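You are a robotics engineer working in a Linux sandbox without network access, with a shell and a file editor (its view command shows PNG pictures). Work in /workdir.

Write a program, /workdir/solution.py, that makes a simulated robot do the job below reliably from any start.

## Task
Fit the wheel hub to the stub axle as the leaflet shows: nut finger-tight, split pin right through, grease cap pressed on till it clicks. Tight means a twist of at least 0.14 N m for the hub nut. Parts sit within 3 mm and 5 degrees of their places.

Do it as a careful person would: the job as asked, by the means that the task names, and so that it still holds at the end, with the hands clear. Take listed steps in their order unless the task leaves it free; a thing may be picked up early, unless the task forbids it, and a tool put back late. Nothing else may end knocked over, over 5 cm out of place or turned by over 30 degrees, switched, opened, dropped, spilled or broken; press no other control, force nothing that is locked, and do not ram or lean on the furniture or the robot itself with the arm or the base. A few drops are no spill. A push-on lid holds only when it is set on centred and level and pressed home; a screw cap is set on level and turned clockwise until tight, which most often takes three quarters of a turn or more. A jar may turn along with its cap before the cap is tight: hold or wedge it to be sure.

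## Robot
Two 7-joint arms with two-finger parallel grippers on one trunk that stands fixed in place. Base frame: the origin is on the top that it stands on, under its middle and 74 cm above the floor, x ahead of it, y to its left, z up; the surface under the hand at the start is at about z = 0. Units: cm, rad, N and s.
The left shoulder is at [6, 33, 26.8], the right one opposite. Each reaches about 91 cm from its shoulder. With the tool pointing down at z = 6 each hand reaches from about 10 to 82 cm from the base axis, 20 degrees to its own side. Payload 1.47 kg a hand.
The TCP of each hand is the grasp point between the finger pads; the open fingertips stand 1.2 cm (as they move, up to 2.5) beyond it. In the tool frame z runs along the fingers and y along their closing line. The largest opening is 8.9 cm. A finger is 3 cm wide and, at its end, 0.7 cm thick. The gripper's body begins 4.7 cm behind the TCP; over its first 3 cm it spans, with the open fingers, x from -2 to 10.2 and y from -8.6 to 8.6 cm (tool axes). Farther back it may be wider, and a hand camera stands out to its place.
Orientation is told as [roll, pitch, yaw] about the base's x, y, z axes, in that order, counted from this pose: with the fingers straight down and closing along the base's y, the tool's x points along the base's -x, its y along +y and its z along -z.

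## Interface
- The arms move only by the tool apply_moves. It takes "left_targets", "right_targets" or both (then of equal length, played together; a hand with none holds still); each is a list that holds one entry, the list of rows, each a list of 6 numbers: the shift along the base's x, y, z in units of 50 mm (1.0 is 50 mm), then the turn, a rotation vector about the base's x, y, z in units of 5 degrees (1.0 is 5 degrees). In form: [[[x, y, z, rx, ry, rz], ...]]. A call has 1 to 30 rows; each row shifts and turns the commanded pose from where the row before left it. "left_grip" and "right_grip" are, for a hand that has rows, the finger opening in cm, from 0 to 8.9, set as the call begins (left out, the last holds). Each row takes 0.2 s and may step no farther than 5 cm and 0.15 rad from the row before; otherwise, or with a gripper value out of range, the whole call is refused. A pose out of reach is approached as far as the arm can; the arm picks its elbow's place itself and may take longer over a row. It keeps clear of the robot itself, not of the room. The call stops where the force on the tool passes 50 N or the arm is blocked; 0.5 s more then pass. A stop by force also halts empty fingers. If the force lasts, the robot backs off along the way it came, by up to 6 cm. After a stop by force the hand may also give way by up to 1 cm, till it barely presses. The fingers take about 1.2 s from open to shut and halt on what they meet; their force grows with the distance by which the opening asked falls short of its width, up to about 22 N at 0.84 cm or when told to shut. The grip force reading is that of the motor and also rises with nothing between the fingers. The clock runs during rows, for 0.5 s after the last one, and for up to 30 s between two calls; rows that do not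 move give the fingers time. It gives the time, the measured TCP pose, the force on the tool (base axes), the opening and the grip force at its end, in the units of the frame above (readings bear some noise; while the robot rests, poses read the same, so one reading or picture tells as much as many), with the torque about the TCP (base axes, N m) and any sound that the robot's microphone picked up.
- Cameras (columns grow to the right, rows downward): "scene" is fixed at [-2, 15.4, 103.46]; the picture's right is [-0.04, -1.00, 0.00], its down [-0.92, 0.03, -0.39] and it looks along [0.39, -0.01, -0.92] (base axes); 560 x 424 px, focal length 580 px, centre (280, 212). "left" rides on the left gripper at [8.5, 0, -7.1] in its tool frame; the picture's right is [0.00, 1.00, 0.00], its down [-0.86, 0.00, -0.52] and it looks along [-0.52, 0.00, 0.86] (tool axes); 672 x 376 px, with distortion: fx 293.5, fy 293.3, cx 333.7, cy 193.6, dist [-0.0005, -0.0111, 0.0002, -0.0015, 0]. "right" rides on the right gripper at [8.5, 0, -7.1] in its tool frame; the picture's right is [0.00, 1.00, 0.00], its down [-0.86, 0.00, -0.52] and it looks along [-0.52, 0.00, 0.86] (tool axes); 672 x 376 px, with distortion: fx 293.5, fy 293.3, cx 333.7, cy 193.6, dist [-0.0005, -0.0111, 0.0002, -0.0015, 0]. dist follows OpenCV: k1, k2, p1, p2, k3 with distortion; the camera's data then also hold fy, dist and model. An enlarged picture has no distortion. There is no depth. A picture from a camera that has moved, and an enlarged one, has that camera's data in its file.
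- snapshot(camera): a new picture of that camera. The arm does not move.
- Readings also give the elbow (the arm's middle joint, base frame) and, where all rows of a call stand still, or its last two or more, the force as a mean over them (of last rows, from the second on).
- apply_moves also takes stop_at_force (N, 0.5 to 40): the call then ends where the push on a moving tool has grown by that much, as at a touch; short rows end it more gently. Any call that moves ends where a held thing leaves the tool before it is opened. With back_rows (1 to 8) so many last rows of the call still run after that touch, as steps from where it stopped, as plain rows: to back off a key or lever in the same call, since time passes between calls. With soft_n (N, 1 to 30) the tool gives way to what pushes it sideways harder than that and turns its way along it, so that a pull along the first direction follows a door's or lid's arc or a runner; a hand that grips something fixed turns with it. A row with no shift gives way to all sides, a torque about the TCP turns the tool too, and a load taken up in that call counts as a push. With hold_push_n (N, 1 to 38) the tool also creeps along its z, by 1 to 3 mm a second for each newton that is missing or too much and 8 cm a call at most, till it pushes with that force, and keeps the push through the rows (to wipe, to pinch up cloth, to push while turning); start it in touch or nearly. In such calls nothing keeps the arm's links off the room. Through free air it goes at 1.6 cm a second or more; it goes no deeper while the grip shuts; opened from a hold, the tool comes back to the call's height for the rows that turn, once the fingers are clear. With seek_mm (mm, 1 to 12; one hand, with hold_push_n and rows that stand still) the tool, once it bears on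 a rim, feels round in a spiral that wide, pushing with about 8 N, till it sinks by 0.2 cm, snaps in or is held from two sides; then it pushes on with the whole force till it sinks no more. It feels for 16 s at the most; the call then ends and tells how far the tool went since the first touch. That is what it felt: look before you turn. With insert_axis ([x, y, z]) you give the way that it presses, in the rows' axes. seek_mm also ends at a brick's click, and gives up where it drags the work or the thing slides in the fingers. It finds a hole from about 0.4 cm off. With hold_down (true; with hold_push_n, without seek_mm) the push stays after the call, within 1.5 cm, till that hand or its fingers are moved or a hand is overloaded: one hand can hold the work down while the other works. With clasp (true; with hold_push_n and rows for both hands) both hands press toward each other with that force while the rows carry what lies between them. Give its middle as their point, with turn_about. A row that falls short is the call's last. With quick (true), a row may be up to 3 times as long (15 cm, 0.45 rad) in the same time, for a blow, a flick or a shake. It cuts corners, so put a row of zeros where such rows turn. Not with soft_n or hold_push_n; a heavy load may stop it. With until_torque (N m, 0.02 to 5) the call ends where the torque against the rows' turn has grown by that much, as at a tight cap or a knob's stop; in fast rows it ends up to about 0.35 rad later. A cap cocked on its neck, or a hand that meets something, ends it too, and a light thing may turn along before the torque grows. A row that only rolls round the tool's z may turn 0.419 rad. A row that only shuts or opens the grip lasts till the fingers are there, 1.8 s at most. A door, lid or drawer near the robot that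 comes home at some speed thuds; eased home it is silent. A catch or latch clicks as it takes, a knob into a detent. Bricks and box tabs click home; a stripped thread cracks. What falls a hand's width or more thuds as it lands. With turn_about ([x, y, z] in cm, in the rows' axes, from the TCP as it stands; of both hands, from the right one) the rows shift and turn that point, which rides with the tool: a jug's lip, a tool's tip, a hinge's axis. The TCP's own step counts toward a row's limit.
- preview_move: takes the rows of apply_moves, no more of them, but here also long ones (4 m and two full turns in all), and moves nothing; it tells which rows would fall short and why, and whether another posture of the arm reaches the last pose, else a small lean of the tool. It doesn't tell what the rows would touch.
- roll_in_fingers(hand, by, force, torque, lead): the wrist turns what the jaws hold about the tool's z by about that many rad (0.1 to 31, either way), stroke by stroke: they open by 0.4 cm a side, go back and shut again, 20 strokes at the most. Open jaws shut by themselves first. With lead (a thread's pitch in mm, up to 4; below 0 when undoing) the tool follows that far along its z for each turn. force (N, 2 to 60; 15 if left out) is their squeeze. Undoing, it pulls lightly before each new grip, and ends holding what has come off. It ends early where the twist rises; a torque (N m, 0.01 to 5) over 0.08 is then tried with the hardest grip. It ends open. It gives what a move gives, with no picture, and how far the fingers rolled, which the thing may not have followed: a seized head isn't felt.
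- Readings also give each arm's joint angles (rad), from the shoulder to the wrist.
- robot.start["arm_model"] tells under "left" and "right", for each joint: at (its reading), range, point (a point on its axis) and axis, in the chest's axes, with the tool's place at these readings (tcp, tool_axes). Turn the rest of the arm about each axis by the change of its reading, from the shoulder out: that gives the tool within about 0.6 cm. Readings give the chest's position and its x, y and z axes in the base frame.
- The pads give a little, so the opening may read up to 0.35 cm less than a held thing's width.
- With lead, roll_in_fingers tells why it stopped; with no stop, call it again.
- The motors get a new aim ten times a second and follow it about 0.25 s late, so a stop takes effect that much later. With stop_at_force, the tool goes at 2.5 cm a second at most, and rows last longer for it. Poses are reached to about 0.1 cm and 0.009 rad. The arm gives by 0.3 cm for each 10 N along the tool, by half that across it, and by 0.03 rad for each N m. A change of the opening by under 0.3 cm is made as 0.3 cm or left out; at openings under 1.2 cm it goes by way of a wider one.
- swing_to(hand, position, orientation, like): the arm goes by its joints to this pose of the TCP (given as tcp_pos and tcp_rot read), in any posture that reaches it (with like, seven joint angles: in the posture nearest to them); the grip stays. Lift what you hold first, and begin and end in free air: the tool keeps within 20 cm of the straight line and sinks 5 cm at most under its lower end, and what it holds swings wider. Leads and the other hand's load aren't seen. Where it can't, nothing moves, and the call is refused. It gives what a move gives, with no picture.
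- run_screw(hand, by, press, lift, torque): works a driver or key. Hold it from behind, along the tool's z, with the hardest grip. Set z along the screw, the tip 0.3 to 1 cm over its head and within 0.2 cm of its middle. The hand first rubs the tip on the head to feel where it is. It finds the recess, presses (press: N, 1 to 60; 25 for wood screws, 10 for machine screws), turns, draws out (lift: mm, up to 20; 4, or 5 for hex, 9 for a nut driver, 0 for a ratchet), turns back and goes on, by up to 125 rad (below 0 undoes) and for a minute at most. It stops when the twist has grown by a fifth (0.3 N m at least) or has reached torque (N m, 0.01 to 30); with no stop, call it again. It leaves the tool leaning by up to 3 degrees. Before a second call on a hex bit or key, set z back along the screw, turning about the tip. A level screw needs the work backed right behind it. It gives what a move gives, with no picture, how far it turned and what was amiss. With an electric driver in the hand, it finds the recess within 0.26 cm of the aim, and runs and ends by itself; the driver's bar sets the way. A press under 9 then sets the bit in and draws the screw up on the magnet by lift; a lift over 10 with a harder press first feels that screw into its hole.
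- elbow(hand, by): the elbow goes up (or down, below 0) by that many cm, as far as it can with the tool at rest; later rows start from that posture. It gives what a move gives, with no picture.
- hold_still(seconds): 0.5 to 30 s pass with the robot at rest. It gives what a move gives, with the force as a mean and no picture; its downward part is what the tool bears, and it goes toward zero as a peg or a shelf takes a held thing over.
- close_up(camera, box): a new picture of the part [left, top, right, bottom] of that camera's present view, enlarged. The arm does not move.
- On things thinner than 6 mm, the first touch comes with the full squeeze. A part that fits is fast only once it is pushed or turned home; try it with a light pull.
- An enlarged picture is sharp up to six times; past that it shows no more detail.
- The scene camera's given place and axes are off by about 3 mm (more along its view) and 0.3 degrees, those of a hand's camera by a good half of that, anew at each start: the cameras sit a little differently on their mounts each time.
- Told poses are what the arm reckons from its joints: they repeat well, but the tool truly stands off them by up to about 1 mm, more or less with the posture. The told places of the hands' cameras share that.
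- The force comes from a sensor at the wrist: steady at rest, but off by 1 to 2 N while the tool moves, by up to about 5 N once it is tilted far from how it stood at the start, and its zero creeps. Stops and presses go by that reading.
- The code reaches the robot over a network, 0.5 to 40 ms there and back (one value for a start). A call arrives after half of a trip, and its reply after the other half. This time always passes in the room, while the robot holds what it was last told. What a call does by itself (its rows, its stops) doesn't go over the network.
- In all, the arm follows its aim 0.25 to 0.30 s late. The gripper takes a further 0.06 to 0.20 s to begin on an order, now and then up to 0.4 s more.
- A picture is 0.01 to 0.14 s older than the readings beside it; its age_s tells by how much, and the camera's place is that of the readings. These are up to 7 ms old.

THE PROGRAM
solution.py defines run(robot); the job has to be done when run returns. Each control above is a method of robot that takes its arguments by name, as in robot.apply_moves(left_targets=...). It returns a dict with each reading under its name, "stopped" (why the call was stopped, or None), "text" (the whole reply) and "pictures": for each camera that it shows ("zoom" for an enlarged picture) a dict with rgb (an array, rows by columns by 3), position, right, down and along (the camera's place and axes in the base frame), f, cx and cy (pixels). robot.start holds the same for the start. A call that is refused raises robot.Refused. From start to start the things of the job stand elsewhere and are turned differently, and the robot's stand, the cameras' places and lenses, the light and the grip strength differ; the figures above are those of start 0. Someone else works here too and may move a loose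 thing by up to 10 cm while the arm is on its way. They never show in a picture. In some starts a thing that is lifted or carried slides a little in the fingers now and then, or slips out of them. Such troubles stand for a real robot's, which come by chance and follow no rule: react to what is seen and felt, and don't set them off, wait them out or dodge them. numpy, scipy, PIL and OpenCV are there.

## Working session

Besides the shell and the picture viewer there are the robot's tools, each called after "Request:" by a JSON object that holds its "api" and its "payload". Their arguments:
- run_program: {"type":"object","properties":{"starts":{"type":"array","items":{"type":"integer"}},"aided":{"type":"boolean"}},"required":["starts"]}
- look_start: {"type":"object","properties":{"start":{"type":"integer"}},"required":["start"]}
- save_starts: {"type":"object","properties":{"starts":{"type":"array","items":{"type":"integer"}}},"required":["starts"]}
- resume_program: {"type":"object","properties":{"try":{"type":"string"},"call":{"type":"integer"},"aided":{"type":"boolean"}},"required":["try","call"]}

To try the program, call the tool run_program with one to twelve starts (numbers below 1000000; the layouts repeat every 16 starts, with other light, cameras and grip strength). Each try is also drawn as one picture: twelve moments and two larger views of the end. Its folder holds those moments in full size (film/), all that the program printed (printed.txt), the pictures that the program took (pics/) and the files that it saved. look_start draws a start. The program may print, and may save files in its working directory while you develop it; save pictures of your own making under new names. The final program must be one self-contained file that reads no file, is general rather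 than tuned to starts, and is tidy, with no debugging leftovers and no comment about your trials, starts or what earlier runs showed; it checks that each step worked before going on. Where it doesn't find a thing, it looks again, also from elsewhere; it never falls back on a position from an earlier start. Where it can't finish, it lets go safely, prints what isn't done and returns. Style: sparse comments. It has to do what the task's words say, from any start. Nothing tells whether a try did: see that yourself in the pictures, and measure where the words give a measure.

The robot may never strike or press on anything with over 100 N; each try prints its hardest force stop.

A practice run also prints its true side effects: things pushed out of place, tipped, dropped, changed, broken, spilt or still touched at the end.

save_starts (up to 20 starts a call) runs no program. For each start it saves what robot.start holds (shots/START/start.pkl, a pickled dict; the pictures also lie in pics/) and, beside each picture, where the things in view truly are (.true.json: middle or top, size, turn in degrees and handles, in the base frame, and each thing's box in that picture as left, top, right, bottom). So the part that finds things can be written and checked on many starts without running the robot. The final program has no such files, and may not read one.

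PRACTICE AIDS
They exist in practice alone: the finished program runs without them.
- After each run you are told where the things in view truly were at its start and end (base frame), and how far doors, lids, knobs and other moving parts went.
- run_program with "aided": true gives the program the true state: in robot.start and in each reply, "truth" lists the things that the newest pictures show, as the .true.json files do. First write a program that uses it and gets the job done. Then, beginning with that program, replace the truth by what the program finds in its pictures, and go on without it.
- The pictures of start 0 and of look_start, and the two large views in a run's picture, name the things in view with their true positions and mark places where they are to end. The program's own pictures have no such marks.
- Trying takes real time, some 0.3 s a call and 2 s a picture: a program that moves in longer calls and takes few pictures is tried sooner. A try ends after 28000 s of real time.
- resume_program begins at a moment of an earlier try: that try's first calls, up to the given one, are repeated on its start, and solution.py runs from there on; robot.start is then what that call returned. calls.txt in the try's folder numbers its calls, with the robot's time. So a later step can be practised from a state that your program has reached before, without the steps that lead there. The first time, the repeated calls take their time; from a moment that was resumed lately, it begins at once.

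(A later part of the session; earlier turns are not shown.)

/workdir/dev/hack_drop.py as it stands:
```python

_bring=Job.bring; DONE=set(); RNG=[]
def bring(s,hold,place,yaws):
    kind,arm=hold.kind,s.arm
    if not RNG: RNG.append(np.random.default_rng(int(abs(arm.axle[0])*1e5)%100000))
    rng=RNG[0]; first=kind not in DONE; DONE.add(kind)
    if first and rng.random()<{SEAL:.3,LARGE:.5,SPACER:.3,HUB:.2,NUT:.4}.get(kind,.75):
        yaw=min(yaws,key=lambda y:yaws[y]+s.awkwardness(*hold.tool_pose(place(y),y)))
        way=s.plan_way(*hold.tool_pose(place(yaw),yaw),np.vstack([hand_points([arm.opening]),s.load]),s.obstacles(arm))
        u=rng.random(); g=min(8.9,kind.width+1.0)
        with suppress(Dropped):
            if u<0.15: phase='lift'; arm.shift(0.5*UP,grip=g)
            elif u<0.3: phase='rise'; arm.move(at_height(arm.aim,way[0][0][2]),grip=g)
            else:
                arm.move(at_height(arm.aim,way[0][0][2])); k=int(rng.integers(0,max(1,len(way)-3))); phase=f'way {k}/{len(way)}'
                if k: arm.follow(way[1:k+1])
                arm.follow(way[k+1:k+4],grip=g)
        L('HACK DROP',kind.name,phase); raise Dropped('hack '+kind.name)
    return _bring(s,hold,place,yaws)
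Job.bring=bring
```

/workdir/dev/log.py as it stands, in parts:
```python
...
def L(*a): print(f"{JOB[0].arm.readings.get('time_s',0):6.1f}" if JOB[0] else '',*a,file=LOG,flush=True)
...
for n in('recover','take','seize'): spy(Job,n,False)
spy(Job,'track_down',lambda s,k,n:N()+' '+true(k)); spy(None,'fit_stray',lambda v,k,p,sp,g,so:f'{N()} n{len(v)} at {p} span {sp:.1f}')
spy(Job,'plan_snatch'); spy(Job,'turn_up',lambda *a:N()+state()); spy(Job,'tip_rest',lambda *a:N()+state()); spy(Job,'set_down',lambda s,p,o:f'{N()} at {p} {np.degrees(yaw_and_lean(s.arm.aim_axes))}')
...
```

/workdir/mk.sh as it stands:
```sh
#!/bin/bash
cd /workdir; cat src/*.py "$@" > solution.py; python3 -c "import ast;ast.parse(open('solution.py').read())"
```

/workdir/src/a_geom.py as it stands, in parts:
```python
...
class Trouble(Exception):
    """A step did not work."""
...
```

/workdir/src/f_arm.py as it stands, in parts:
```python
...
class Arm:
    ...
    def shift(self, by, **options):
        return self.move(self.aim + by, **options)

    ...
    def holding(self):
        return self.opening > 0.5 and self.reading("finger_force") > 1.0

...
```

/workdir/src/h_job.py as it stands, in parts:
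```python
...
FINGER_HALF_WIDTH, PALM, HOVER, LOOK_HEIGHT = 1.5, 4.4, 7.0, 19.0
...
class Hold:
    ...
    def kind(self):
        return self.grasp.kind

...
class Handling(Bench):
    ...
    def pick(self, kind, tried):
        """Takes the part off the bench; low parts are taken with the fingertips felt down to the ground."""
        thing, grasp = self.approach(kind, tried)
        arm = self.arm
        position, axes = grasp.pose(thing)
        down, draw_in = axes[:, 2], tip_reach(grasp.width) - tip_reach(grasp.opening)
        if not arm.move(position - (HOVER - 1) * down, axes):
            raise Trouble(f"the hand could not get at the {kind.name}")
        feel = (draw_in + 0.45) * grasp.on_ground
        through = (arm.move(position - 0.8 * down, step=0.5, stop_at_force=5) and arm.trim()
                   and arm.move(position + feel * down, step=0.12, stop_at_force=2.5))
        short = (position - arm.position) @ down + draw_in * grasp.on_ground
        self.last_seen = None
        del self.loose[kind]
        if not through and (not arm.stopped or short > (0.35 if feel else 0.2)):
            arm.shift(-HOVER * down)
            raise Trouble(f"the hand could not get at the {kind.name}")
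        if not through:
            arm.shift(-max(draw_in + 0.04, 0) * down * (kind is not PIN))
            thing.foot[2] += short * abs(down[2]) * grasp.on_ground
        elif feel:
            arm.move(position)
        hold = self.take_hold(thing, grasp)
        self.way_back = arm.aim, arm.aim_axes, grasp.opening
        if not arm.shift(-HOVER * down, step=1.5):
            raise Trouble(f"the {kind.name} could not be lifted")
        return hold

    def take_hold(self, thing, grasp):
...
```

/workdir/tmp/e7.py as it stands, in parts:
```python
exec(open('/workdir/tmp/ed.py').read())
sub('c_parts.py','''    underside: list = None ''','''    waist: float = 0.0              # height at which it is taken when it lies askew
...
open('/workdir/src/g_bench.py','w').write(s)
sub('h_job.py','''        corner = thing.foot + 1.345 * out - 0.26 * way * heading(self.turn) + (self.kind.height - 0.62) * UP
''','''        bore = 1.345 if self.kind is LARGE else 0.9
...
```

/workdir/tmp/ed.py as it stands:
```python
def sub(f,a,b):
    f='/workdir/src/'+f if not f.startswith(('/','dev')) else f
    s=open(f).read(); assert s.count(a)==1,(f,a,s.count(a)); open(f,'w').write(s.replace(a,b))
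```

Request:
{"api": "run_program", "payload": {"starts": [75,76,77,78,79,80,81,82], "aided": true}}

```text
start 75: the program crashed; ended at 135 s after 87 calls; force stops 0; side effects: none; picture: runs/046_start75/film.png
truly, at the start (base frame, cm): brown grease seal middle [38.0, -34.2, 0.4], turned -36.0 degrees; large taper bearing middle [31.3, 14.5, 0.8], turned 39.0 degrees; black bearing spacer middle [18.0, -24.8, 1.1], turned -19.0 degrees; wheel hub middle [32.1, -4.1, 2.7], turned -68.0 degrees; small taper bearing middle [16.5, 18.8, 0.7], turned 46.0 degrees; thrust washer middle [54.5, -36.6, 1.5], turned -25.0 degrees; slotted nut lock middle [49.2, -9.7, 0.9], turned -99.0 degrees; split pin middle [60.1, -39.2, 1.5], turned -25.0 degrees; orange centring ring middle [42.1, -49.8, 0.5], turned -176.0 degrees; hub nut middle [29.4, -31.0, 0.5], turned -9.0 degrees; grease cap middle [45.4, -29.3, 1.9], turned 14.0 degrees; leaflet middle [61.9, 1.9, 13.3], turned -42.0 degrees; ribbed parts rest middle [57.5, -38.0, 0.7], turned -25.0 degrees
truly, at the end (base frame, cm): brown grease seal middle [38.0, -33.7, 0.4], turned -37.0 degrees; large taper bearing middle [31.3, 14.5, 0.8], turned 39.0 degrees; black bearing spacer middle [18.0, -24.8, 1.1], turned -19.0 degrees; wheel hub middle [32.1, -4.1, 2.7], turned -68.0 degrees; small taper bearing middle [16.5, 18.8, 0.7], turned 46.0 degrees; thrust washer middle [54.5, -36.6, 1.5], turned -25.0 degrees; slotted nut lock middle [49.2, -9.7, 0.9], turned -99.0 degrees; split pin middle [60.1, -39.2, 1.5], turned -25.0 degrees; orange centring ring middle [42.1, -49.8, 0.5], turned -176.0 degrees; hub nut middle [29.4, -31.0, 0.5], turned -9.0 degrees; grease cap middle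 [45.4, -29.3, 1.9], turned 14.0 degrees; ribbed parts rest middle [57.5, -38.0, 0.7], turned -25.0 degrees; leaflet middle [61.9, 1.9, 13.3], turned -42.0 degrees
TROUBLE 106.8 a part slipped out of the fingers
Traceback (most recent call last):
  File "solution.py", line 2149, in run
    job.fit(kind)
    ~~~~~~~^^^^^^
  File "solution.py", line 2267, in fit_
    dump(s,k.name.split()[-2]+k.name.split()[-1]); L('state',k.name,N()); return _fit(s,k)
                                                                                 ~~~~^^^^^
  File "solution.py", line 2182, in g
    try: r=f(*a,**k)
           ~^^^^^^^^
  File "solution.py", line 2129, in fit
    thing = special[kind](tried) if kind in special else self.slide_on(kind, tried)
                                                         ~~~~~~~~~~~~~^^^^^^^^^^^^^
  File "solution.py", line 2182, in g
    try: r=f(*a,**k)
           ~^^^^^^^^
  File "solution.py", line 2003, in slide_on
    hold = self.retake(thing) if thing else self.take(kind, tried)
                                            ~~~~~~~~~^^^^^^^^^^^^^
  File "solution.py", line 2182, in g
    try: r=f(*a,**k)
           ~^^^^^^^^
  File "solution.py", line 1655, in take
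    self.recover(kind)
    ~~~~~~~~~~~~^^^^^^
  File "solution.py", line 2182, in g
    try: r=f(*a,**k)
           ~^^^^^^^^
  File "solution.py", line 1662, in recover
    thing, view = self.track_down(kind, near)
                  ~~~~~~~~~~~~~~~^^^^^^^^^^^^
  File "solution.py", line 2182, in g
    try: r=f(*a,**k)
           ~^^^^^^^^
  File "solution.py", line 1698, in track_down
    thing = fit_stray(views, kind, place, span, grounds, *known) if views[1:] else Thing(kind, place)
            ~~~~~~~~~^^^^^^^^^^^^^^^^^^^^^^^^^^^^^^^^^^^^^^^^^^^
  File "solution.py", line 2186, in g
    if extra is not False: L(name,'->',short(r),extra(*a) if extra else '')
                                                ~~~~~^^^^
TypeError: <lambda>() takes 6 positional arguments but 7 were given

start 76: the program crashed; ended at 119 s after 81 calls; force stops 0; side effects: none; picture: runs/046_start76/film.png
truly, at the start (base frame, cm): brown grease seal middle [14.7, -6.4, 0.4], turned -11.0 degrees; large taper bearing middle [42.5, 7.7, 0.8], turned -37.0 degrees; black bearing spacer middle [19.4, -17.9, 1.1], turned -1.0 degrees; wheel hub middle [40.9, -11.0, 2.7], turned -163.0 degrees; small taper bearing middle [6.8, -20.9, 0.7], turned 69.0 degrees; thrust washer middle [42.6, -48.3, 1.5], turned -98.0 degrees; slotted nut lock middle [29.6, -57.7, 0.9], turned -114.0 degrees; split pin middle [41.8, -54.4, 1.5], turned -98.0 degrees; orange centring ring middle [21.1, -28.2, 0.5], turned -53.0 degrees; hub nut middle [31.1, -37.7, 0.5], turned 123.0 degrees; grease cap middle [42.0, -37.8, 1.9], turned 174.0 degrees; leaflet middle [63.1, -29.9, 13.3], turned -81.0 degrees; ribbed parts rest middle [42.2, -51.5, 0.7], turned -98.0 degrees
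truly, at the end (base frame, cm): brown grease seal middle [22.1, -9.5, 0.4], turned -31.0 degrees; large taper bearing middle [42.5, 7.7, 0.8], turned -37.0 degrees; black bearing spacer middle [19.4, -17.9, 1.1], turned -1.0 degrees; wheel hub middle [40.9, -11.0, 2.7], turned -163.0 degrees; small taper bearing middle [6.8, -20.9, 0.7], turned 69.0 degrees; thrust washer middle [42.6, -48.3, 1.5], turned -98.0 degrees; slotted nut lock middle [29.6, -57.7, 0.9], turned -114.0 degrees; split pin middle [41.8, -54.4, 1.5], turned -98.0 degrees; orange centring ring middle [21.1, -28.2, 0.5], turned -53.0 degrees; hub nut middle [31.1, -37.7, 0.5], turned 123.0 degrees; grease cap middle [42.0, -37.8, 1.9], turned 174.0 degrees
TROUBLE 93.4 hack grease seal
Traceback (most recent call last):
  File "solution.py", line 2149, in run
    job.fit(kind)
    ~~~~~~~^^^^^^
  File "solution.py", line 2267, in fit_
    dump(s,k.name.split()[-2]+k.name.split()[-1]); L('state',k.name,N()); return _fit(s,k)
                                                                                 ~~~~^^^^^
  File "solution.py", line 2182, in g
    try: r=f(*a,**k)
           ~^^^^^^^^
  File "solution.py", line 2129, in fit
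    thing = special[kind](tried) if kind in special else self.slide_on(kind, tried)
                                                         ~~~~~~~~~~~~~^^^^^^^^^^^^^
  File "solution.py", line 2182, in g
    try: r=f(*a,**k)
           ~^^^^^^^^
  File "solution.py", line 2003, in slide_on
    hold = self.retake(thing) if thing else self.take(kind, tried)
                                            ~~~~~~~~~^^^^^^^^^^^^^
  File "solution.py", line 2182, in g
    try: r=f(*a,**k)
           ~^^^^^^^^
  File "solution.py", line 1655, in take
    self.recover(kind)
    ~~~~~~~~~~~~^^^^^^
  File "solution.py", line 2182, in g
    try: r=f(*a,**k)
           ~^^^^^^^^
  File "solution.py", line 1662, in recover
    thing, view = self.track_down(kind, near)
                  ~~~~~~~~~~~~~~~^^^^^^^^^^^^
  File "solution.py", line 2182, in g
    try: r=f(*a,**k)
           ~^^^^^^^^
  File "solution.py", line 1698, in track_down
    thing = fit_stray(views, kind, place, span, grounds, *known) if views[1:] else Thing(kind, place)
            ~~~~~~~~~^^^^^^^^^^^^^^^^^^^^^^^^^^^^^^^^^^^^^^^^^^^
  File "solution.py", line 2186, in g
    if extra is not False: L(name,'->',short(r),extra(*a) if extra else '')
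                                                ~~~~~^^^^
TypeError: <lambda>() takes 6 positional arguments but 7 were given

start 77: the program crashed; ended at 114 s after 78 calls; force stops 0; side effects: none; picture: runs/046_start77/film.png
truly, at the start (base frame, cm): brown grease seal middle [14.7, -14.1, 0.4], turned -85.0 degrees; large taper bearing middle [23.7, -24.7, 0.8], turned 64.0 degrees; black bearing spacer middle [17.2, 12.5, 1.1], turned -51.0 degrees; wheel hub middle [23.0, 2.7, 2.7], turned 59.0 degrees; small taper bearing middle [8.2, 4.2, 0.7], turned 36.0 degrees; thrust washer middle [46.6, -32.1, 1.5], turned -72.0 degrees; slotted nut lock middle [29.4, -19.8, 0.9], turned 3.0 degrees; split pin middle [48.5, -38.0, 1.5], turned -72.0 degrees; orange centring ring middle [62.2, -28.0, 0.5], turned 29.0 degrees; hub nut middle [35.1, -22.6, 0.5], turned -109.0 degrees; grease cap middle [44.9, -12.7, 1.9], turned 86.0 degrees; leaflet middle [56.9, 4.1, 13.3], turned -55.0 degrees
truly, at the end (base frame, cm): brown grease seal middle [14.7, -14.2, 0.4], turned -86.0 degrees; large taper bearing middle [23.7, -24.7, 0.8], turned 64.0 degrees; black bearing spacer middle [17.2, 12.5, 1.1], turned -51.0 degrees; wheel hub middle [23.0, 2.7, 2.7], turned 59.0 degrees; small taper bearing middle [8.2, 4.2, 0.7], turned 36.0 degrees; thrust washer middle [46.6, -32.1, 1.5], turned -72.0 degrees; slotted nut lock middle [29.4, -19.8, 0.9], turned 3.0 degrees; split pin middle [48.5, -38.0, 1.5], turned -72.0 degrees; orange centring ring middle [62.2, -28.0, 0.5], turned 29.0 degrees; hub nut middle [35.1, -22.6, 0.5], turned -109.0 degrees; grease cap middle [44.9, -12.7, 1.9], turned 86.0 degrees
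TROUBLE 86.2 a part slipped out of the fingers
Traceback (most recent call last):
  File "solution.py", line 2149, in run
    job.fit(kind)
    ~~~~~~~^^^^^^
  File "solution.py", line 2267, in fit_
    dump(s,k.name.split()[-2]+k.name.split()[-1]); L('state',k.name,N()); return _fit(s,k)
                                                                                 ~~~~^^^^^
  File "solution.py", line 2182, in g
    try: r=f(*a,**k)
           ~^^^^^^^^
  File "solution.py", line 2129, in fit
    thing = special[kind](tried) if kind in special else self.slide_on(kind, tried)
                                                         ~~~~~~~~~~~~~^^^^^^^^^^^^^
  File "solution.py", line 2182, in g
    try: r=f(*a,**k)
           ~^^^^^^^^
  File "solution.py", line 2003, in slide_on
    hold = self.retake(thing) if thing else self.take(kind, tried)
                                            ~~~~~~~~~^^^^^^^^^^^^^
  File "solution.py", line 2182, in g
    try: r=f(*a,**k)
           ~^^^^^^^^
  File "solution.py", line 1655, in take
    self.recover(kind)
    ~~~~~~~~~~~~^^^^^^
  File "solution.py", line 2182, in g
    try: r=f(*a,**k)
           ~^^^^^^^^
  File "solution.py", line 1662, in recover
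    thing, view = self.track_down(kind, near)
                  ~~~~~~~~~~~~~~~^^^^^^^^^^^^
  File "solution.py", line 2182, in g
    try: r=f(*a,**k)
           ~^^^^^^^^
  File "solution.py", line 1698, in track_down
    thing = fit_stray(views, kind, place, span, grounds, *known) if views[1:] else Thing(kind, place)
            ~~~~~~~~~^^^^^^^^^^^^^^^^^^^^^^^^^^^^^^^^^^^^^^^^^^^
  File "solution.py", line 2186, in g
    if extra is not False: L(name,'->',short(r),extra(*a) if extra else '')
                                                ~~~~~^^^^
TypeError: <lambda>() takes 6 positional arguments but 7 were given

start 78: the program crashed; ended at 120 s after 82 calls; force stops 0; side effects: none; picture: runs/046_start78/film.png
truly, at the start (base frame, cm): brown grease seal middle [21.5, 26.3, 0.4], turned -40.0 degrees; large taper bearing middle [67.8, 35.9, 0.8], turned 151.0 degrees; black bearing spacer middle [45.2, 34.3, 1.1], turned -121.0 degrees; wheel hub middle [53.0, 27.4, 2.7], turned 133.0 degrees; small taper bearing middle [25.9, 46.2, 0.7], turned 32.0 degrees; thrust washer middle [20.2, 12.2, 1.5], turned -139.0 degrees; slotted nut lock middle [39.4, 14.4, 0.9], turned -54.0 degrees; orange centring ring middle [19.5, -19.7, 0.5], turned 62.0 degrees; hub nut middle [10.4, 12.7, 0.5], turned 129.0 degrees; grease cap middle [32.8, 8.3, 1.9], turned -87.0 degrees; leaflet middle [55.0, 3.2, 13.3], turned -133.0 degrees
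truly, at the end (base frame, cm): brown grease seal middle [29.7, 31.5, 0.4], turned -39.0 degrees; large taper bearing middle [67.8, 35.9, 0.8], turned 151.0 degrees; black bearing spacer middle [45.2, 34.3, 1.1], turned -121.0 degrees; wheel hub middle [53.0, 27.4, 2.7], turned 133.0 degrees; small taper bearing middle [25.9, 46.2, 0.7], turned 32.0 degrees; thrust washer middle [20.2, 12.2, 1.5], turned -139.0 degrees; slotted nut lock middle [39.4, 14.4, 0.9], turned -54.0 degrees; split pin middle [15.5, 8.1, 1.5], turned -139.0 degrees; orange centring ring middle [19.5, -19.7, 0.5], turned 62.0 degrees; hub nut middle [10.4, 12.7, 0.5], turned 129.0 degrees; grease cap middle [32.8, 8.3, 1.9], turned -87.0 degrees; ribbed parts rest middle [17.7, 10.0, 0.7], turned -139.0 degrees; leaflet middle [55.0, 3.2, 13.3], turned -133.0 degrees
TROUBLE 93.7 the fingers missed the grease seal
Traceback (most recent call last):
  File "solution.py", line 2149, in run
    job.fit(kind)
    ~~~~~~~^^^^^^
  File "solution.py", line 2267, in fit_
    dump(s,k.name.split()[-2]+k.name.split()[-1]); L('state',k.name,N()); return _fit(s,k)
                                                                                 ~~~~^^^^^
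  File "solution.py", line 2182, in g
    try: r=f(*a,**k)
           ~^^^^^^^^
  File "solution.py", line 2129, in fit
    thing = special[kind](tried) if kind in special else self.slide_on(kind, tried)
                                                         ~~~~~~~~~~~~~^^^^^^^^^^^^^
  File "solution.py", line 2182, in g
    try: r=f(*a,**k)
           ~^^^^^^^^
  File "solution.py", line 2003, in slide_on
    hold = self.retake(thing) if thing else self.take(kind, tried)
                                            ~~~~~~~~~^^^^^^^^^^^^^
  File "solution.py", line 2182, in g
    try: r=f(*a,**k)
           ~^^^^^^^^
  File "solution.py", line 1655, in take
    self.recover(kind)
    ~~~~~~~~~~~~^^^^^^
  File "solution.py", line 2182, in g
    try: r=f(*a,**k)
           ~^^^^^^^^
  File "solution.py", line 1662, in recover
    thing, view = self.track_down(kind, near)
                  ~~~~~~~~~~~~~~~^^^^^^^^^^^^
  File "solution.py", line 2182, in g
    try: r=f(*a,**k)
           ~^^^^^^^^
  File "solution.py", line 1698, in track_down
    thing = fit_stray(views, kind, place, span, grounds, *known) if views[1:] else Thing(kind, place)
            ~~~~~~~~~^^^^^^^^^^^^^^^^^^^^^^^^^^^^^^^^^^^^^^^^^^^
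  File "solution.py", line 2186, in g
    if extra is not False: L(name,'->',short(r),extra(*a) if extra else '')
                                                ~~~~~^^^^
TypeError: <lambda>() takes 6 positional arguments but 7 were given

start 79: the program crashed; ended at 124 s after 84 calls; force stops 0; side effects: none; picture: runs/046_start79/film.png
truly, at the start (base frame, cm): brown grease seal middle [23.4, -19.8, 0.4], turned 163.0 degrees; large taper bearing middle [31.5, -1.8, 0.8], turned 69.0 degrees; black bearing spacer middle [3.4, 13.4, 1.1], turned -46.0 degrees; wheel hub middle [20.8, 4.6, 2.7], turned -60.0 degrees; small taper bearing middle [32.3, -24.9, 0.7], turned -74.0 degrees; thrust washer middle [53.9, -25.0, 1.5], turned -59.0 degrees; slotted nut lock middle [43.5, -31.4, 0.9], turned 25.0 degrees; split pin middle [57.1, -30.3, 1.5], turned -59.0 degrees; orange centring ring middle [68.6, -36.8, 0.5], turned -178.0 degrees; hub nut middle [42.4, -24.8, 0.5], turned 58.0 degrees; grease cap middle [46.3, -14.5, 1.9], turned 61.0 degrees; leaflet middle [51.9, 4.3, 13.3], turned -51.0 degrees; ribbed parts rest middle [55.6, -27.9, 0.7], turned -59.0 degrees
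truly, at the end (base frame, cm): brown grease seal middle [20.0, -23.9, 0.4], turned 163.0 degrees; large taper bearing middle [31.5, -1.8, 0.8], turned 69.0 degrees; black bearing spacer middle [3.4, 13.4, 1.1], turned -46.0 degrees; wheel hub middle [20.8, 4.6, 2.7], turned -60.0 degrees; small taper bearing middle [32.3, -24.9, 0.7], turned -74.0 degrees; thrust washer middle [53.9, -25.0, 1.5], turned -59.0 degrees; slotted nut lock middle [43.5, -31.4, 0.9], turned 25.0 degrees; orange centring ring middle [68.6, -36.8, 0.5], turned -178.0 degrees; hub nut middle [42.4, -24.8, 0.5], turned 58.0 degrees; grease cap middle [46.3, -14.5, 1.9], turned 61.0 degrees; ribbed parts rest middle [55.6, -27.9, 0.7], turned -59.0 degrees; leaflet middle [51.9, 4.3, 13.3], turned -51.0 degrees
TROUBLE 94.0 the hand could not get at the grease seal
Traceback (most recent call last):
  File "solution.py", line 2149, in run
    job.fit(kind)
    ~~~~~~~^^^^^^
  File "solution.py", line 2267, in fit_
    dump(s,k.name.split()[-2]+k.name.split()[-1]); L('state',k.name,N()); return _fit(s,k)
                                                                                 ~~~~^^^^^
  File "solution.py", line 2182, in g
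    try: r=f(*a,**k)
           ~^^^^^^^^
  File "solution.py", line 2129, in fit
    thing = special[kind](tried) if kind in special else self.slide_on(kind, tried)
                                                         ~~~~~~~~~~~~~^^^^^^^^^^^^^
  File "solution.py", line 2182, in g
    try: r=f(*a,**k)
           ~^^^^^^^^
  File "solution.py", line 2003, in slide_on
    hold = self.retake(thing) if thing else self.take(kind, tried)
                                            ~~~~~~~~~^^^^^^^^^^^^^
  File "solution.py", line 2182, in g
    try: r=f(*a,**k)
           ~^^^^^^^^
  File "solution.py", line 1655, in take
    self.recover(kind)
    ~~~~~~~~~~~~^^^^^^
  File "solution.py", line 2182, in g
    try: r=f(*a,**k)
           ~^^^^^^^^
  File "solution.py", line 1662, in recover
    thing, view = self.track_down(kind, near)
                  ~~~~~~~~~~~~~~~^^^^^^^^^^^^
  File "solution.py", line 2182, in g
    try: r=f(*a,**k)
           ~^^^^^^^^
  File "solution.py", line 1698, in track_down
    thing = fit_stray(views, kind, place, span, grounds, *known) if views[1:] else Thing(kind, place)
            ~~~~~~~~~^^^^^^^^^^^^^^^^^^^^^^^^^^^^^^^^^^^^^^^^^^^
  File "solution.py", line 2186, in g
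    if extra is not False: L(name,'->',short(r),extra(*a) if extra else '')
                                                ~~~~~^^^^
TypeError: <lambda>() takes 6 positional arguments but 7 were given

start 80: the program crashed; ended at 111 s after 77 calls; force stops 0; side effects: none; picture: runs/046_start80/film.png
truly, at the start (base frame, cm): brown grease seal middle [30.3, 34.1, 0.4], turned -131.0 degrees; large taper bearing middle [57.2, 23.4, 0.8], turned 108.0 degrees; black bearing spacer middle [37.2, 23.3, 1.1], turned 34.0 degrees; wheel hub middle [47.9, 13.7, 2.7], turned 133.0 degrees; small taper bearing middle [46.4, 41.8, 0.7], turned -117.0 degrees; thrust washer middle [30.2, -6.7, 1.5], turned -117.0 degrees; slotted nut lock middle [18.1, 12.1, 0.9], turned 91.0 degrees; split pin middle [27.4, -12.2, 1.5], turned -117.0 degrees; orange centring ring middle [12.4, 19.0, 0.5], turned -136.0 degrees; hub nut middle [12.6, 6.0, 0.5], turned -91.0 degrees; grease cap middle [26.4, 5.5, 1.9], turned -73.0 degrees; leaflet middle [60.0, -0.7, 13.3], turned -140.0 degrees; ribbed parts rest middle [28.7, -9.6, 0.7], turned -117.0 degrees
truly, at the end (base frame, cm): brown grease seal middle [30.4, 34.1, 0.4], turned -127.0 degrees; large taper bearing middle [57.2, 23.4, 0.8], turned 108.0 degrees; black bearing spacer middle [37.2, 23.3, 1.1], turned 34.0 degrees; wheel hub middle [47.9, 13.7, 2.7], turned 133.0 degrees; small taper bearing middle [46.4, 41.8, 0.7], turned -117.0 degrees; thrust washer middle [30.2, -6.7, 1.5], turned -117.0 degrees; slotted nut lock middle [18.1, 12.1, 0.9], turned 91.0 degrees; split pin middle [27.4, -12.2, 1.5], turned -117.0 degrees; orange centring ring middle [12.4, 19.0, 0.5], turned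 -136.0 degrees; hub nut middle [12.6, 6.0, 0.5], turned -91.0 degrees; grease cap middle [26.4, 5.5, 1.9], turned -73.0 degrees
TROUBLE 87.0 hack grease seal
Traceback (most recent call last):
  File "solution.py", line 2149, in run
    job.fit(kind)
    ~~~~~~~^^^^^^
  File "solution.py", line 2267, in fit_
    dump(s,k.name.split()[-2]+k.name.split()[-1]); L('state',k.name,N()); return _fit(s,k)
                                                                                 ~~~~^^^^^
  File "solution.py", line 2182, in g
    try: r=f(*a,**k)
           ~^^^^^^^^
  File "solution.py", line 2129, in fit
    thing = special[kind](tried) if kind in special else self.slide_on(kind, tried)
                                                         ~~~~~~~~~~~~~^^^^^^^^^^^^^
  File "solution.py", line 2182, in g
    try: r=f(*a,**k)
           ~^^^^^^^^
  File "solution.py", line 2003, in slide_on
    hold = self.retake(thing) if thing else self.take(kind, tried)
                                            ~~~~~~~~~^^^^^^^^^^^^^
  File "solution.py", line 2182, in g
    try: r=f(*a,**k)
           ~^^^^^^^^
  File "solution.py", line 1655, in take
    self.recover(kind)
    ~~~~~~~~~~~~^^^^^^
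  File "solution.py", line 2182, in g
    try: r=f(*a,**k)
           ~^^^^^^^^
  File "solution.py", line 1662, in recover
    thing, view = self.track_down(kind, near)
                  ~~~~~~~~~~~~~~~^^^^^^^^^^^^
  File "solution.py", line 2182, in g
    try: r=f(*a,**k)
           ~^^^^^^^^
  File "solution.py", line 1698, in track_down
    thing = fit_stray(views, kind, place, span, grounds, *known) if views[1:] else Thing(kind, place)
            ~~~~~~~~~^^^^^^^^^^^^^^^^^^^^^^^^^^^^^^^^^^^^^^^^^^^
  File "solution.py", line 2186, in g
    if extra is not False: L(name,'->',short(r),extra(*a) if extra else '')
                                                ~~~~~^^^^
TypeError: <lambda>() takes 6 positional arguments but 7 were given

start 81: the program crashed; ended at 159 s after 105 calls; force stops 0; side effects: none; picture: runs/046_start81/film.png
truly, at the start (base frame, cm): brown grease seal middle [10.9, -18.9, 0.4], turned 91.0 degrees; large taper bearing middle [25.4, 5.6, 0.8], turned 139.0 degrees; black bearing spacer middle [26.6, -24.0, 1.1], turned -148.0 degrees; wheel hub middle [28.7, -8.5, 2.7], turned -29.0 degrees; small taper bearing middle [19.6, -29.3, 0.7], turned 65.0 degrees; thrust washer middle [55.1, -36.1, 1.5], turned -13.0 degrees; slotted nut lock middle [45.3, -50.9, 0.9], turned 125.0 degrees; split pin middle [61.2, -37.5, 1.5], turned -13.0 degrees; orange centring ring middle [39.3, -38.3, 0.5], turned -68.0 degrees; hub nut middle [35.3, -49.0, 0.5], turned 42.0 degrees; grease cap middle [42.5, -13.0, 1.9], turned -44.0 degrees; ribbed parts rest middle [58.3, -36.8, 0.7], turned -13.0 degrees; leaflet middle [56.7, -4.3, 13.3], turned -43.0 degrees
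truly, at the end (base frame, cm): brown grease seal middle [33.3, -19.1, 4.6], turned 52.0 degrees; large taper bearing middle [43.6, -8.9, 0.8], turned 27.0 degrees; black bearing spacer middle [26.6, -24.0, 1.1], turned -148.0 degrees; wheel hub middle [28.7, -8.5, 2.7], turned -29.0 degrees; small taper bearing middle [19.6, -29.3, 0.7], turned 65.0 degrees; thrust washer middle [55.1, -36.1, 1.5], turned -13.0 degrees; slotted nut lock middle [45.3, -50.9, 0.9], turned 125.0 degrees; split pin middle [61.2, -37.5, 1.5], turned -13.0 degrees; orange centring ring middle [39.3, -38.3, 0.5], turned -68.0 degrees; hub nut middle [35.3, -49.0, 0.5], turned 42.0 degrees; grease cap middle [41.9, -13.9, 1.9], turned -39.0 degrees; leaflet middle [56.7, -4.2, 13.3], turned -43.0 degrees; ribbed parts rest middle [58.3, -36.8, 0.7], turned -13.0 degrees
TROUBLE 131.1 hack large bearing
Traceback (most recent call last):
  File "solution.py", line 2149, in run
    job.fit(kind)
    ~~~~~~~^^^^^^
  File "solution.py", line 2267, in fit_
    dump(s,k.name.split()[-2]+k.name.split()[-1]); L('state',k.name,N()); return _fit(s,k)
                                                                                 ~~~~^^^^^
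  File "solution.py", line 2182, in g
    try: r=f(*a,**k)
           ~^^^^^^^^
  File "solution.py", line 2129, in fit
    thing = special[kind](tried) if kind in special else self.slide_on(kind, tried)
                                                         ~~~~~~~~~~~~~^^^^^^^^^^^^^
  File "solution.py", line 2182, in g
    try: r=f(*a,**k)
           ~^^^^^^^^
  File "solution.py", line 2003, in slide_on
    hold = self.retake(thing) if thing else self.take(kind, tried)
                                            ~~~~~~~~~^^^^^^^^^^^^^
  File "solution.py", line 2182, in g
    try: r=f(*a,**k)
           ~^^^^^^^^
  File "solution.py", line 1655, in take
    self.recover(kind)
    ~~~~~~~~~~~~^^^^^^
  File "solution.py", line 2182, in g
    try: r=f(*a,**k)
           ~^^^^^^^^
  File "solution.py", line 1662, in recover
    thing, view = self.track_down(kind, near)
                  ~~~~~~~~~~~~~~~^^^^^^^^^^^^
  File "solution.py", line 2182, in g
    try: r=f(*a,**k)
           ~^^^^^^^^
  File "solution.py", line 1698, in track_down
    thing = fit_stray(views, kind, place, span, grounds, *known) if views[1:] else Thing(kind, place)
            ~~~~~~~~~^^^^^^^^^^^^^^^^^^^^^^^^^^^^^^^^^^^^^^^^^^^
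  File "solution.py", line 2186, in g
    if extra is not False: L(name,'->',short(r),extra(*a) if extra else '')
                                                ~~~~~^^^^
TypeError: <lambda>() takes 6 positional arguments but 7 were given

start 82: the program crashed; ended at 247 s after 162 calls; force stops 0; side effects: none; picture: runs/046_start82/film.png
truly, at the start (base frame, cm): brown grease seal middle [28.4, 16.0, 0.4], turned 12.0 degrees; large taper bearing middle [17.5, -20.6, 0.8], turned -170.0 degrees; black bearing spacer middle [21.1, -13.2, 1.1], turned -130.0 degrees; wheel hub middle [42.2, -8.3, 2.7], turned 63.0 degrees; small taper bearing middle [24.1, 6.3, 0.7], turned -98.0 degrees; thrust washer middle [31.2, -54.2, 1.5], turned -120.0 degrees; slotted nut lock middle [42.2, -44.5, 0.9], turned 127.0 degrees; split pin middle [28.1, -59.5, 1.5], turned -120.0 degrees; orange centring ring middle [45.5, -52.2, 0.5], turned -73.0 degrees; hub nut middle [21.3, -29.2, 0.5], turned 98.0 degrees; grease cap middle [34.0, -44.3, 1.9], turned 136.0 degrees; ribbed parts rest middle [29.5, -57.0, 0.7], turned -120.0 degrees; leaflet middle [62.6, -29.1, 13.3], turned -94.0 degrees
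truly, at the end (base frame, cm): brown grease seal middle [35.0, -27.0, 4.6], turned -38.0 degrees; large taper bearing middle [35.0, -27.0, 5.8], turned 90.0 degrees; black bearing spacer middle [35.0, -27.0, 7.6], turned -165.0 degrees; wheel hub middle [44.5, -18.0, 2.7], turned 52.0 degrees; small taper bearing middle [24.1, 6.3, 0.7], turned -98.0 degrees; thrust washer middle [31.2, -54.2, 1.5], turned -120.0 degrees; slotted nut lock middle [42.2, -44.5, 0.9], turned 127.0 degrees; split pin middle [28.1, -59.5, 1.5], turned -120.0 degrees; orange centring ring middle [45.5, -52.2, 0.5], turned -73.0 degrees; hub nut middle [21.3, -29.2, 0.5], turned 98.0 degrees; grease cap middle [34.0, -44.3, 1.9], turned 136.0 degrees; ribbed parts rest middle [29.5, -57.0, 0.7], turned -120.0 degrees; leaflet middle [62.6, -29.1, 13.3], turned -94.0 degrees
TROUBLE 220.9 hack wheel hub
Traceback (most recent call last):
  File "solution.py", line 2149, in run
    job.fit(kind)
    ~~~~~~~^^^^^^
  File "solution.py", line 2267, in fit_
    dump(s,k.name.split()[-2]+k.name.split()[-1]); L('state',k.name,N()); return _fit(s,k)
                                                                                 ~~~~^^^^^
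  File "solution.py", line 2182, in g
    try: r=f(*a,**k)
           ~^^^^^^^^
  File "solution.py", line 2129, in fit
    thing = special[kind](tried) if kind in special else self.slide_on(kind, tried)
                                                         ~~~~~~~~~~~~~^^^^^^^^^^^^^
  File "solution.py", line 2182, in g
    try: r=f(*a,**k)
           ~^^^^^^^^
  File "solution.py", line 2003, in slide_on
    hold = self.retake(thing) if thing else self.take(kind, tried)
                                            ~~~~~~~~~^^^^^^^^^^^^^
  File "solution.py", line 2182, in g
    try: r=f(*a,**k)
           ~^^^^^^^^
  File "solution.py", line 1655, in take
    self.recover(kind)
    ~~~~~~~~~~~~^^^^^^
  File "solution.py", line 2182, in g
    try: r=f(*a,**k)
           ~^^^^^^^^
  File "solution.py", line 1662, in recover
    thing, view = self.track_down(kind, near)
                  ~~~~~~~~~~~~~~~^^^^^^^^^^^^
  File "solution.py", line 2182, in g
    try: r=f(*a,**k)
           ~^^^^^^^^
  File "solution.py", line 1698, in track_down
    thing = fit_stray(views, kind, place, span, grounds, *known) if views[1:] else Thing(kind, place)
            ~~~~~~~~~^^^^^^^^^^^^^^^^^^^^^^^^^^^^^^^^^^^^^^^^^^^
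  File "solution.py", line 2186, in g
    if extra is not False: L(name,'->',short(r),extra(*a) if extra else '')
                                                ~~~~~^^^^
TypeError: <lambda>() takes 6 positional arguments but 7 were given
```

```bash
cd /workdir && sed -i 's/lambda v,k,p,sp,g,so:/lambda v,k,p,sp,*a:/' dev/log.py && cat >> dev/log.py <<'P'
_run=run
def run(robot):
    try: _run(robot)
    except Exception as e:
        L('CRASH',traceback.format_exc()[-900:]); print('CRASH',repr(e)[:100])
P
for s in 75 77 78 79; do echo == $s; grep -n -A8 'state grease' runs/046_start$s/log.txt | sed -e 's/  */ /g' | cut -c1-230; done
```

```text
== 75
19: 86.2 state grease seal #58
20- 86.2 plan_grasp -> <right turn 180 lean 0 shift 0> 
21- 96.3 approach -> <grease seal [ 38.03 -34.2 0.11] -0.0 q0.90> <right turn 180 lean 0 shift 0> #62 TRUE [38.0, -34.2, 0.4] z[0.0, 0.7] yaw -36.0 tilt 0
22- 100.8 #66 apply_moves [38.05, -34.28, 1.87] F [0.0, 0.0, 0.8] ['stopped in row 15 (right hand): touch']
23- 105.2 #68 apply_moves [38.1, -34.24, 2.51] F [-0.6, 0.0, 2.7] ['stopped in row 1 (right hand): the held thing left the tool']
24- 106.8 TROUBLE in pick : a part slipped out of the fingers p[ 38.1 -34.24 2.51] F[-0.6 0. 2.7] Mz0.0 o4.05 g2.8
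25- 111.0 put_back -> None #71
== 77
17: 66.2 state grease seal #50
18- 66.2 plan_grasp -> <right turn 245 lean 0.1 shift 0> 
19- 76.3 approach -> <grease seal [ 14.67 -14.1 0.05] 0.0 q0.80> <right turn 245 lean 0.1 shift 0> #54 TRUE [14.7, -14.1, 0.4] z[0.0, 0.7] yaw -85.0 tilt 0
20- 80.8 #58 apply_moves [14.79, -13.96, 2.0] F [0.2, 0.1, 0.6] ['stopped in row 15 (right hand): touch']
21- 85.2 #60 apply_moves [14.82, -13.9, 2.69] F [0.5, -0.1, 2.6] ['stopped in row 1 (right hand): the held thing left the tool']
22- 86.2 TROUBLE in pick : a part slipped out of the fingers p[ 14.82 -13.9 2.69] F[ 0.5 -0.1 2.6] Mz0.0 o4.12 g3.5
23- 90.4 put_back -> None #63
== 78
17: 72.5 state grease seal #54
18- 72.5 plan_grasp -> <left turn 180 lean 0.2 shift 0> 
19- 81.1 approach -> <grease seal [21.51 26.24 0.09] -0.0 q0.81> <left turn 180 lean 0.2 shift 0> #58 TRUE [21.5, 26.3, 0.4] z[0.0, 0.7] yaw -40.0 tilt 0
20- 85.6 #62 apply_moves [21.89, 26.31, 2.14] F [0.3, 0.0, 0.6] ['stopped in row 14 (left hand): touch']
21- 93.7 TROUBLE in pick : the fingers missed the grease seal p[23.36 26.28 9.61] F[-0.1 0.2 -0.1] Mz0.01 o7.07 g0.0
22- 95.5 put_back -> None #67
== 79
18: 75.1 state grease seal #55
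19- 75.1 plan_grasp -> <right turn 185 lean 0 shift 0> 
20- 86.2 approach -> <grease seal [ 23.39 -19.77 0.09] -0.0 q0.83> <right turn 185 lean 0 shift 0> #60 TRUE [23.4, -19.8, 0.4] z[0.0, 0.7] yaw 163.0 tilt 0
21- 90.6 #64 apply_moves [23.43, -19.74, 2.55] F [-0.1, 0.0, 0.7] ['stopped in row 9 (right hand): touch']
22- 94.0 TROUBLE in pick : the hand could not get at the grease seal p[ 23.42 -19.77 9.6 ] F[-0.4 0.1 0.2] Mz0.0 o7.09 g0.1
23- 95.7 put_back -> None #66
```

```bash
cd /workdir && sed -n '64,70p' runs/046_start75/calls.txt | cut -c1-400; grep -h -A4 'approach -> <grease seal' runs/04[34]*/log.txt runs/046*/log.txt | grep -E 'pick|left the' | sed -e 's/  */ /g' | cut -c1-170
```

```text
64 100.0 s apply_moves
65 100.8 s apply_moves
66 104.4 s apply_moves
67 105.2 s apply_moves
68 106.8 s apply_moves
69 108.6 s apply_moves
70 109.8 s apply_moves
 82.0 pick -> <hold [-0.04 0. 2.55] pitch -0.3 yaw 0.1> p[30.36 34.09 9.45] F[-0.2 -0.1 -0.3] Mz-0.01 o4.13 g3.0
 103.3 pick -> <hold [0.02 0. 2.53] pitch 0.1 yaw -0.0> p[28.43 15.95 9.44] F[-0.4 0. -0.3] Mz0.0 o4.1 g2.2
 250.2 pick -> <hold [ 0.94 -0. 2.69] pitch -17.1 yaw 0.1> p[15.97 23.36 9.5 ] F[ 0. -0.4 0. ] Mz0.0 o4.07 g2.6
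 257.2 #182 apply_moves [24.9, 23.05, 14.1] F [-0.1, -0.1, -0.4] ['stopped in row 9 (left hand): the held thing left the tool']
 90.8 #64 apply_moves [21.57, -21.08, 2.57] F [-0.4, -0.5, 2.4] ['stopped in row 1 (right hand): the held thing left the tool']
 92.0 TROUBLE in pick : a part slipped out of the fingers p[ 21.57 -21.08 2.57] F[-0.4 -0.5 2.4] Mz0.0 o4.12 g2.8
 118.6 pick -> <hold [-0.05 0. 2.51] pitch 0.2 yaw 0.3> p[ 21.37 -20.94 9.45] F[ 0. 0.4 -0.7] Mz-0.01 o4.08 g2.5
 85.2 pick -> <hold [-0.01 -0. 2.48] pitch -0.1 yaw -0.4> p[26.05 47.95 9.46] F[ 0.2 -0.1 -0.3] Mz0.0 o4.07 g2.8
 84.8 pick -> <hold [-0.01 -0. 2.47] pitch 0.0 yaw -0.1> p[17.09 -1.1 9.52] F[ 0.2 -0.1 -0.1] Mz0.0 o4.07 g2.6
 90.4 pick -> <hold [-0.04 0. 2.56] pitch 0.1 yaw 0.0> p[ 26.69 -18.04 9.5 ] F[-0.1 -0.1 0.1] Mz0.0 o4.12 g2.1
 91.9 pick -> <hold [-0.01 0. 2.63] pitch -0.1 yaw 0.1> p[23.18 19.79 9.5 ] F[-0.3 0.1 0.2] Mz0.0 o4.12 g2.5
 87.0 pick -> <hold [-0.04 0. 2.5 ] pitch -0.1 yaw -0.1> p[34.99 4.29 9.46] F[ 0.1 -0.1 -0.2] Mz0.0 o4.12 g2.0
 92.9 pick -> <hold [-0.11 0. 2.73] pitch -5.7 yaw 0.0> p[10.87 9.65 9.52] F[ 0.3 0. -0.5] Mz0.0 o4.12 g2.4
 105.3 #71 apply_moves [37.97, -34.12, 2.56] F [0.1, -0.1, 0.8] ['stopped in row 1 (right hand): the held thing left the tool']
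 107.3 TROUBLE in pick : a part slipped out of the fingers p[ 37.97 -34.12 2.56] F[ 0.1 -0.1 0.8] Mz-0.01 o3.92 g2.8
 132.2 pick -> <hold [-0.07 -0. 2.5 ] pitch 0.2 yaw 0.0> p[ 37.97 -33.97 9.45] F[ 0. -0.2 0. ] Mz0.0 o3.96 g2.9
 83.4 pick -> <hold [-0. 0. 2.48] pitch -0.2 yaw 0.2> p[30.33 34.14 9.48] F[ 0. -0.1 -0.2] Mz-0.01 o4.13 g2.5
 84.0 TROUBLE in pick : the hand could not get at the grease seal p[ 11.58 -17.02 9.73] F[-0.7 -0.4 -0.2] Mz0.02 o7.07 g0.0
 106.4 pick -> <hold [0.85 0. 2.67] pitch -16.7 yaw 0.2> p[ 11.6 -16.82 9.56] F[-0.7 -0.6 -0.7] Mz0.03 o4.07 g2.1
 107.8 #82 apply_moves [23.79, -15.29, 19.71] F [-0.9, -0.9, -0.4] ['heard: thud', 'stopped in row 6 (right hand): the held thing left the tool']
 129.7 pick -> <hold [0.06 0. 2.72] pitch -5.6 yaw 0.1> p[ 18.95 -16.78 9.58] F[-0.1 -0.7 -0.5] Mz-0.01 o4.07 g2.5
 103.4 pick -> <hold [0.06 0. 2.57] pitch 0.1 yaw 0.1> p[28.38 15.96 9.46] F[-0.2 0.2 0. ] Mz0.0 o4.1 g2.2
 95.9 pick -> <hold [0.08 0. 2.63] pitch -5.5 yaw -0.1> p[ 22.27 -20.53 9.54] F[-0.4 -0.2 -0.7] Mz-0.01 o4.08 g2.3
 104.1 pick -> <hold [0. 0. 2.53] pitch -0.4 yaw -0.2> p[ 38.04 -34.18 9.48] F[ 0. -0.3 0.1] Mz0.0 o4.08 g2.1
 85.9 pick -> <hold [0.01 0. 2.46] pitch 0.2 yaw -0.1> p[14.78 -6.34 9.5 ] F[ 0. 0. -0.3] Mz0.0 o4.07 g2.4
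 88.2 pick -> <hold [-0.09 -0. 2.62] pitch -5.7 yaw 0.1> p[ 15.15 -13.21 9.53] F[ 0.1 -0.4 -0.1] Mz-0.01 o4.07 g2.3
 81.1 #60 apply_moves [22.04, 26.31, 2.72] F [-0.3, 0.6, 2.1] ['stopped in row 1 (left hand): the held thing left the tool']
 82.5 TROUBLE in pick : a part slipped out of the fingers p[22.04 26.31 2.72] F[-0.3 0.6 2.1] Mz-0.01 o4.01 g2.8
 107.6 pick -> <hold [ 0.04 -0. 2.8 ] pitch -11.4 yaw -0.1> p[23.06 24.69 9.57] F[-0.3 -0.4 0.1] Mz-0.03 o4.08 g2.5
 113.0 #85 apply_moves [34.43, 19.57, 14.2] F [0.0, -0.2, 0.1] ['stopped in row 9 (left hand): the held thing left the tool']
 108.8 pick -> <hold [-0.02 -0. 2.49] pitch -0.1 yaw 0.1> p[ 23.31 -19.75 9.43] F[-0.2 -0.1 -0.5] Mz0.0 o4.12 g2.5
 80.5 #58 apply_moves [30.35, 34.11, 2.54] F [0.0, -0.4, 3.1] ['stopped in row 1 (left hand): the held thing left the tool']
 81.7 TROUBLE in pick : a part slipped out of the fingers p[30.35 34.11 2.54] F[ 0. -0.4 3.1] Mz0.01 o4.12 g3.2
 105.5 pick -> <hold [-0.06 0. 2.57] pitch 0.3 yaw -0.0> p[30.25 34.19 9.46] F[ 0.1 0.1 -0.1] Mz0.0 o4.08 g2.4
 82.8 TROUBLE in pick : the hand could not get at the grease seal p[ 11.57 -17.05 10.21] F[0.5 0.5 0.6] Mz-0.03 o7.08 g0.0
 105.4 pick -> <hold [0.84 0. 2.75] pitch -17.0 yaw 0.0> p[ 11.51 -17.03 9.47] F[ 0.1 0.2 -0.2] Mz-0.02 o4.07 g2.2
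 106.2 pick -> <hold [-0.06 -0. 2.58] pitch 0.2 yaw -0.3> p[28.37 15.99 9.44] F[ 0.1 -0.2 -0.5] Mz-0.01 o4.08 g2.5
 105.2 #68 apply_moves [38.1, -34.24, 2.51] F [-0.6, 0.0, 2.7] ['stopped in row 1 (right hand): the held thing left the tool']
 106.8 TROUBLE in pick : a part slipped out of the fingers p[ 38.1 -34.24 2.51] F[-0.6 0. 2.7] Mz0.0 o4.05 g2.8
 89.9 pick -> <hold [ 0.03 -0. 2.51] pitch 0.1 yaw 0.2> p[14.68 -6.38 9.49] F[ 0. -0.1 0. ] Mz0.0 o4.13 g1.9
 85.2 #60 apply_moves [14.82, -13.9, 2.69] F [0.5, -0.1, 2.6] ['stopped in row 1 (right hand): the held thing left the tool']
 86.2 TROUBLE in pick : a part slipped out of the fingers p[ 14.82 -13.9 2.69] F[ 0.5 -0.1 2.6] Mz0.0 o4.12 g3.5
 93.7 TROUBLE in pick : the fingers missed the grease seal p[23.36 26.28 9.61] F[-0.1 0.2 -0.1] Mz0.01 o7.07 g0.0
 94.0 TROUBLE in pick : the hand could not get at the grease seal p[ 23.42 -19.77 9.6 ] F[-0.4 0.1 0.2] Mz0.0 o7.09 g0.1
 85.6 pick -> <hold [ 0.05 -0. 2.52] pitch 0.1 yaw 0.2> p[30.38 34.08 9.44] F[0. 0.5 0.3] Mz0.0 o4.08 g2.2
 92.1 pick -> <hold [ 0.02 -0. 2.78] pitch -11.4 yaw -0.1> p[ 11.58 -16.99 9.56] F[-0.1 -0.5 -0.2] Mz-0.01 o4.08 g2.6
 106.3 pick -> <hold [-0.04 -0. 2.6 ] pitch 0.1 yaw -0.0> p[28.59 16.01 9.48] F[ 0. 0.3 -0.5] Mz0.01 o4.07 g2.6
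```

```bash
cd /workdir && python3 - <<'P'
exec(open('tmp/ed.py').read())
sub('h_job.py','''        if not arm.shift(-HOVER * down, step=1.5):
            raise Trouble(f"the {kind.name} could not be lifted")
        return hold
''','''        if kind.squeeze:
            with suppress(Dropped):  # squashed rubber settles in the fingers as it comes off the bench
                arm.shift(-0.4 * down)
        if not (arm.holding() and arm.shift(-HOVER * down, step=1.5)):
            raise Trouble(f"the {kind.name} could not be lifted")
        return hold
''')
P
./mk.sh dev/log.py dev/hack_drop.py
```

```text
(no output)
```

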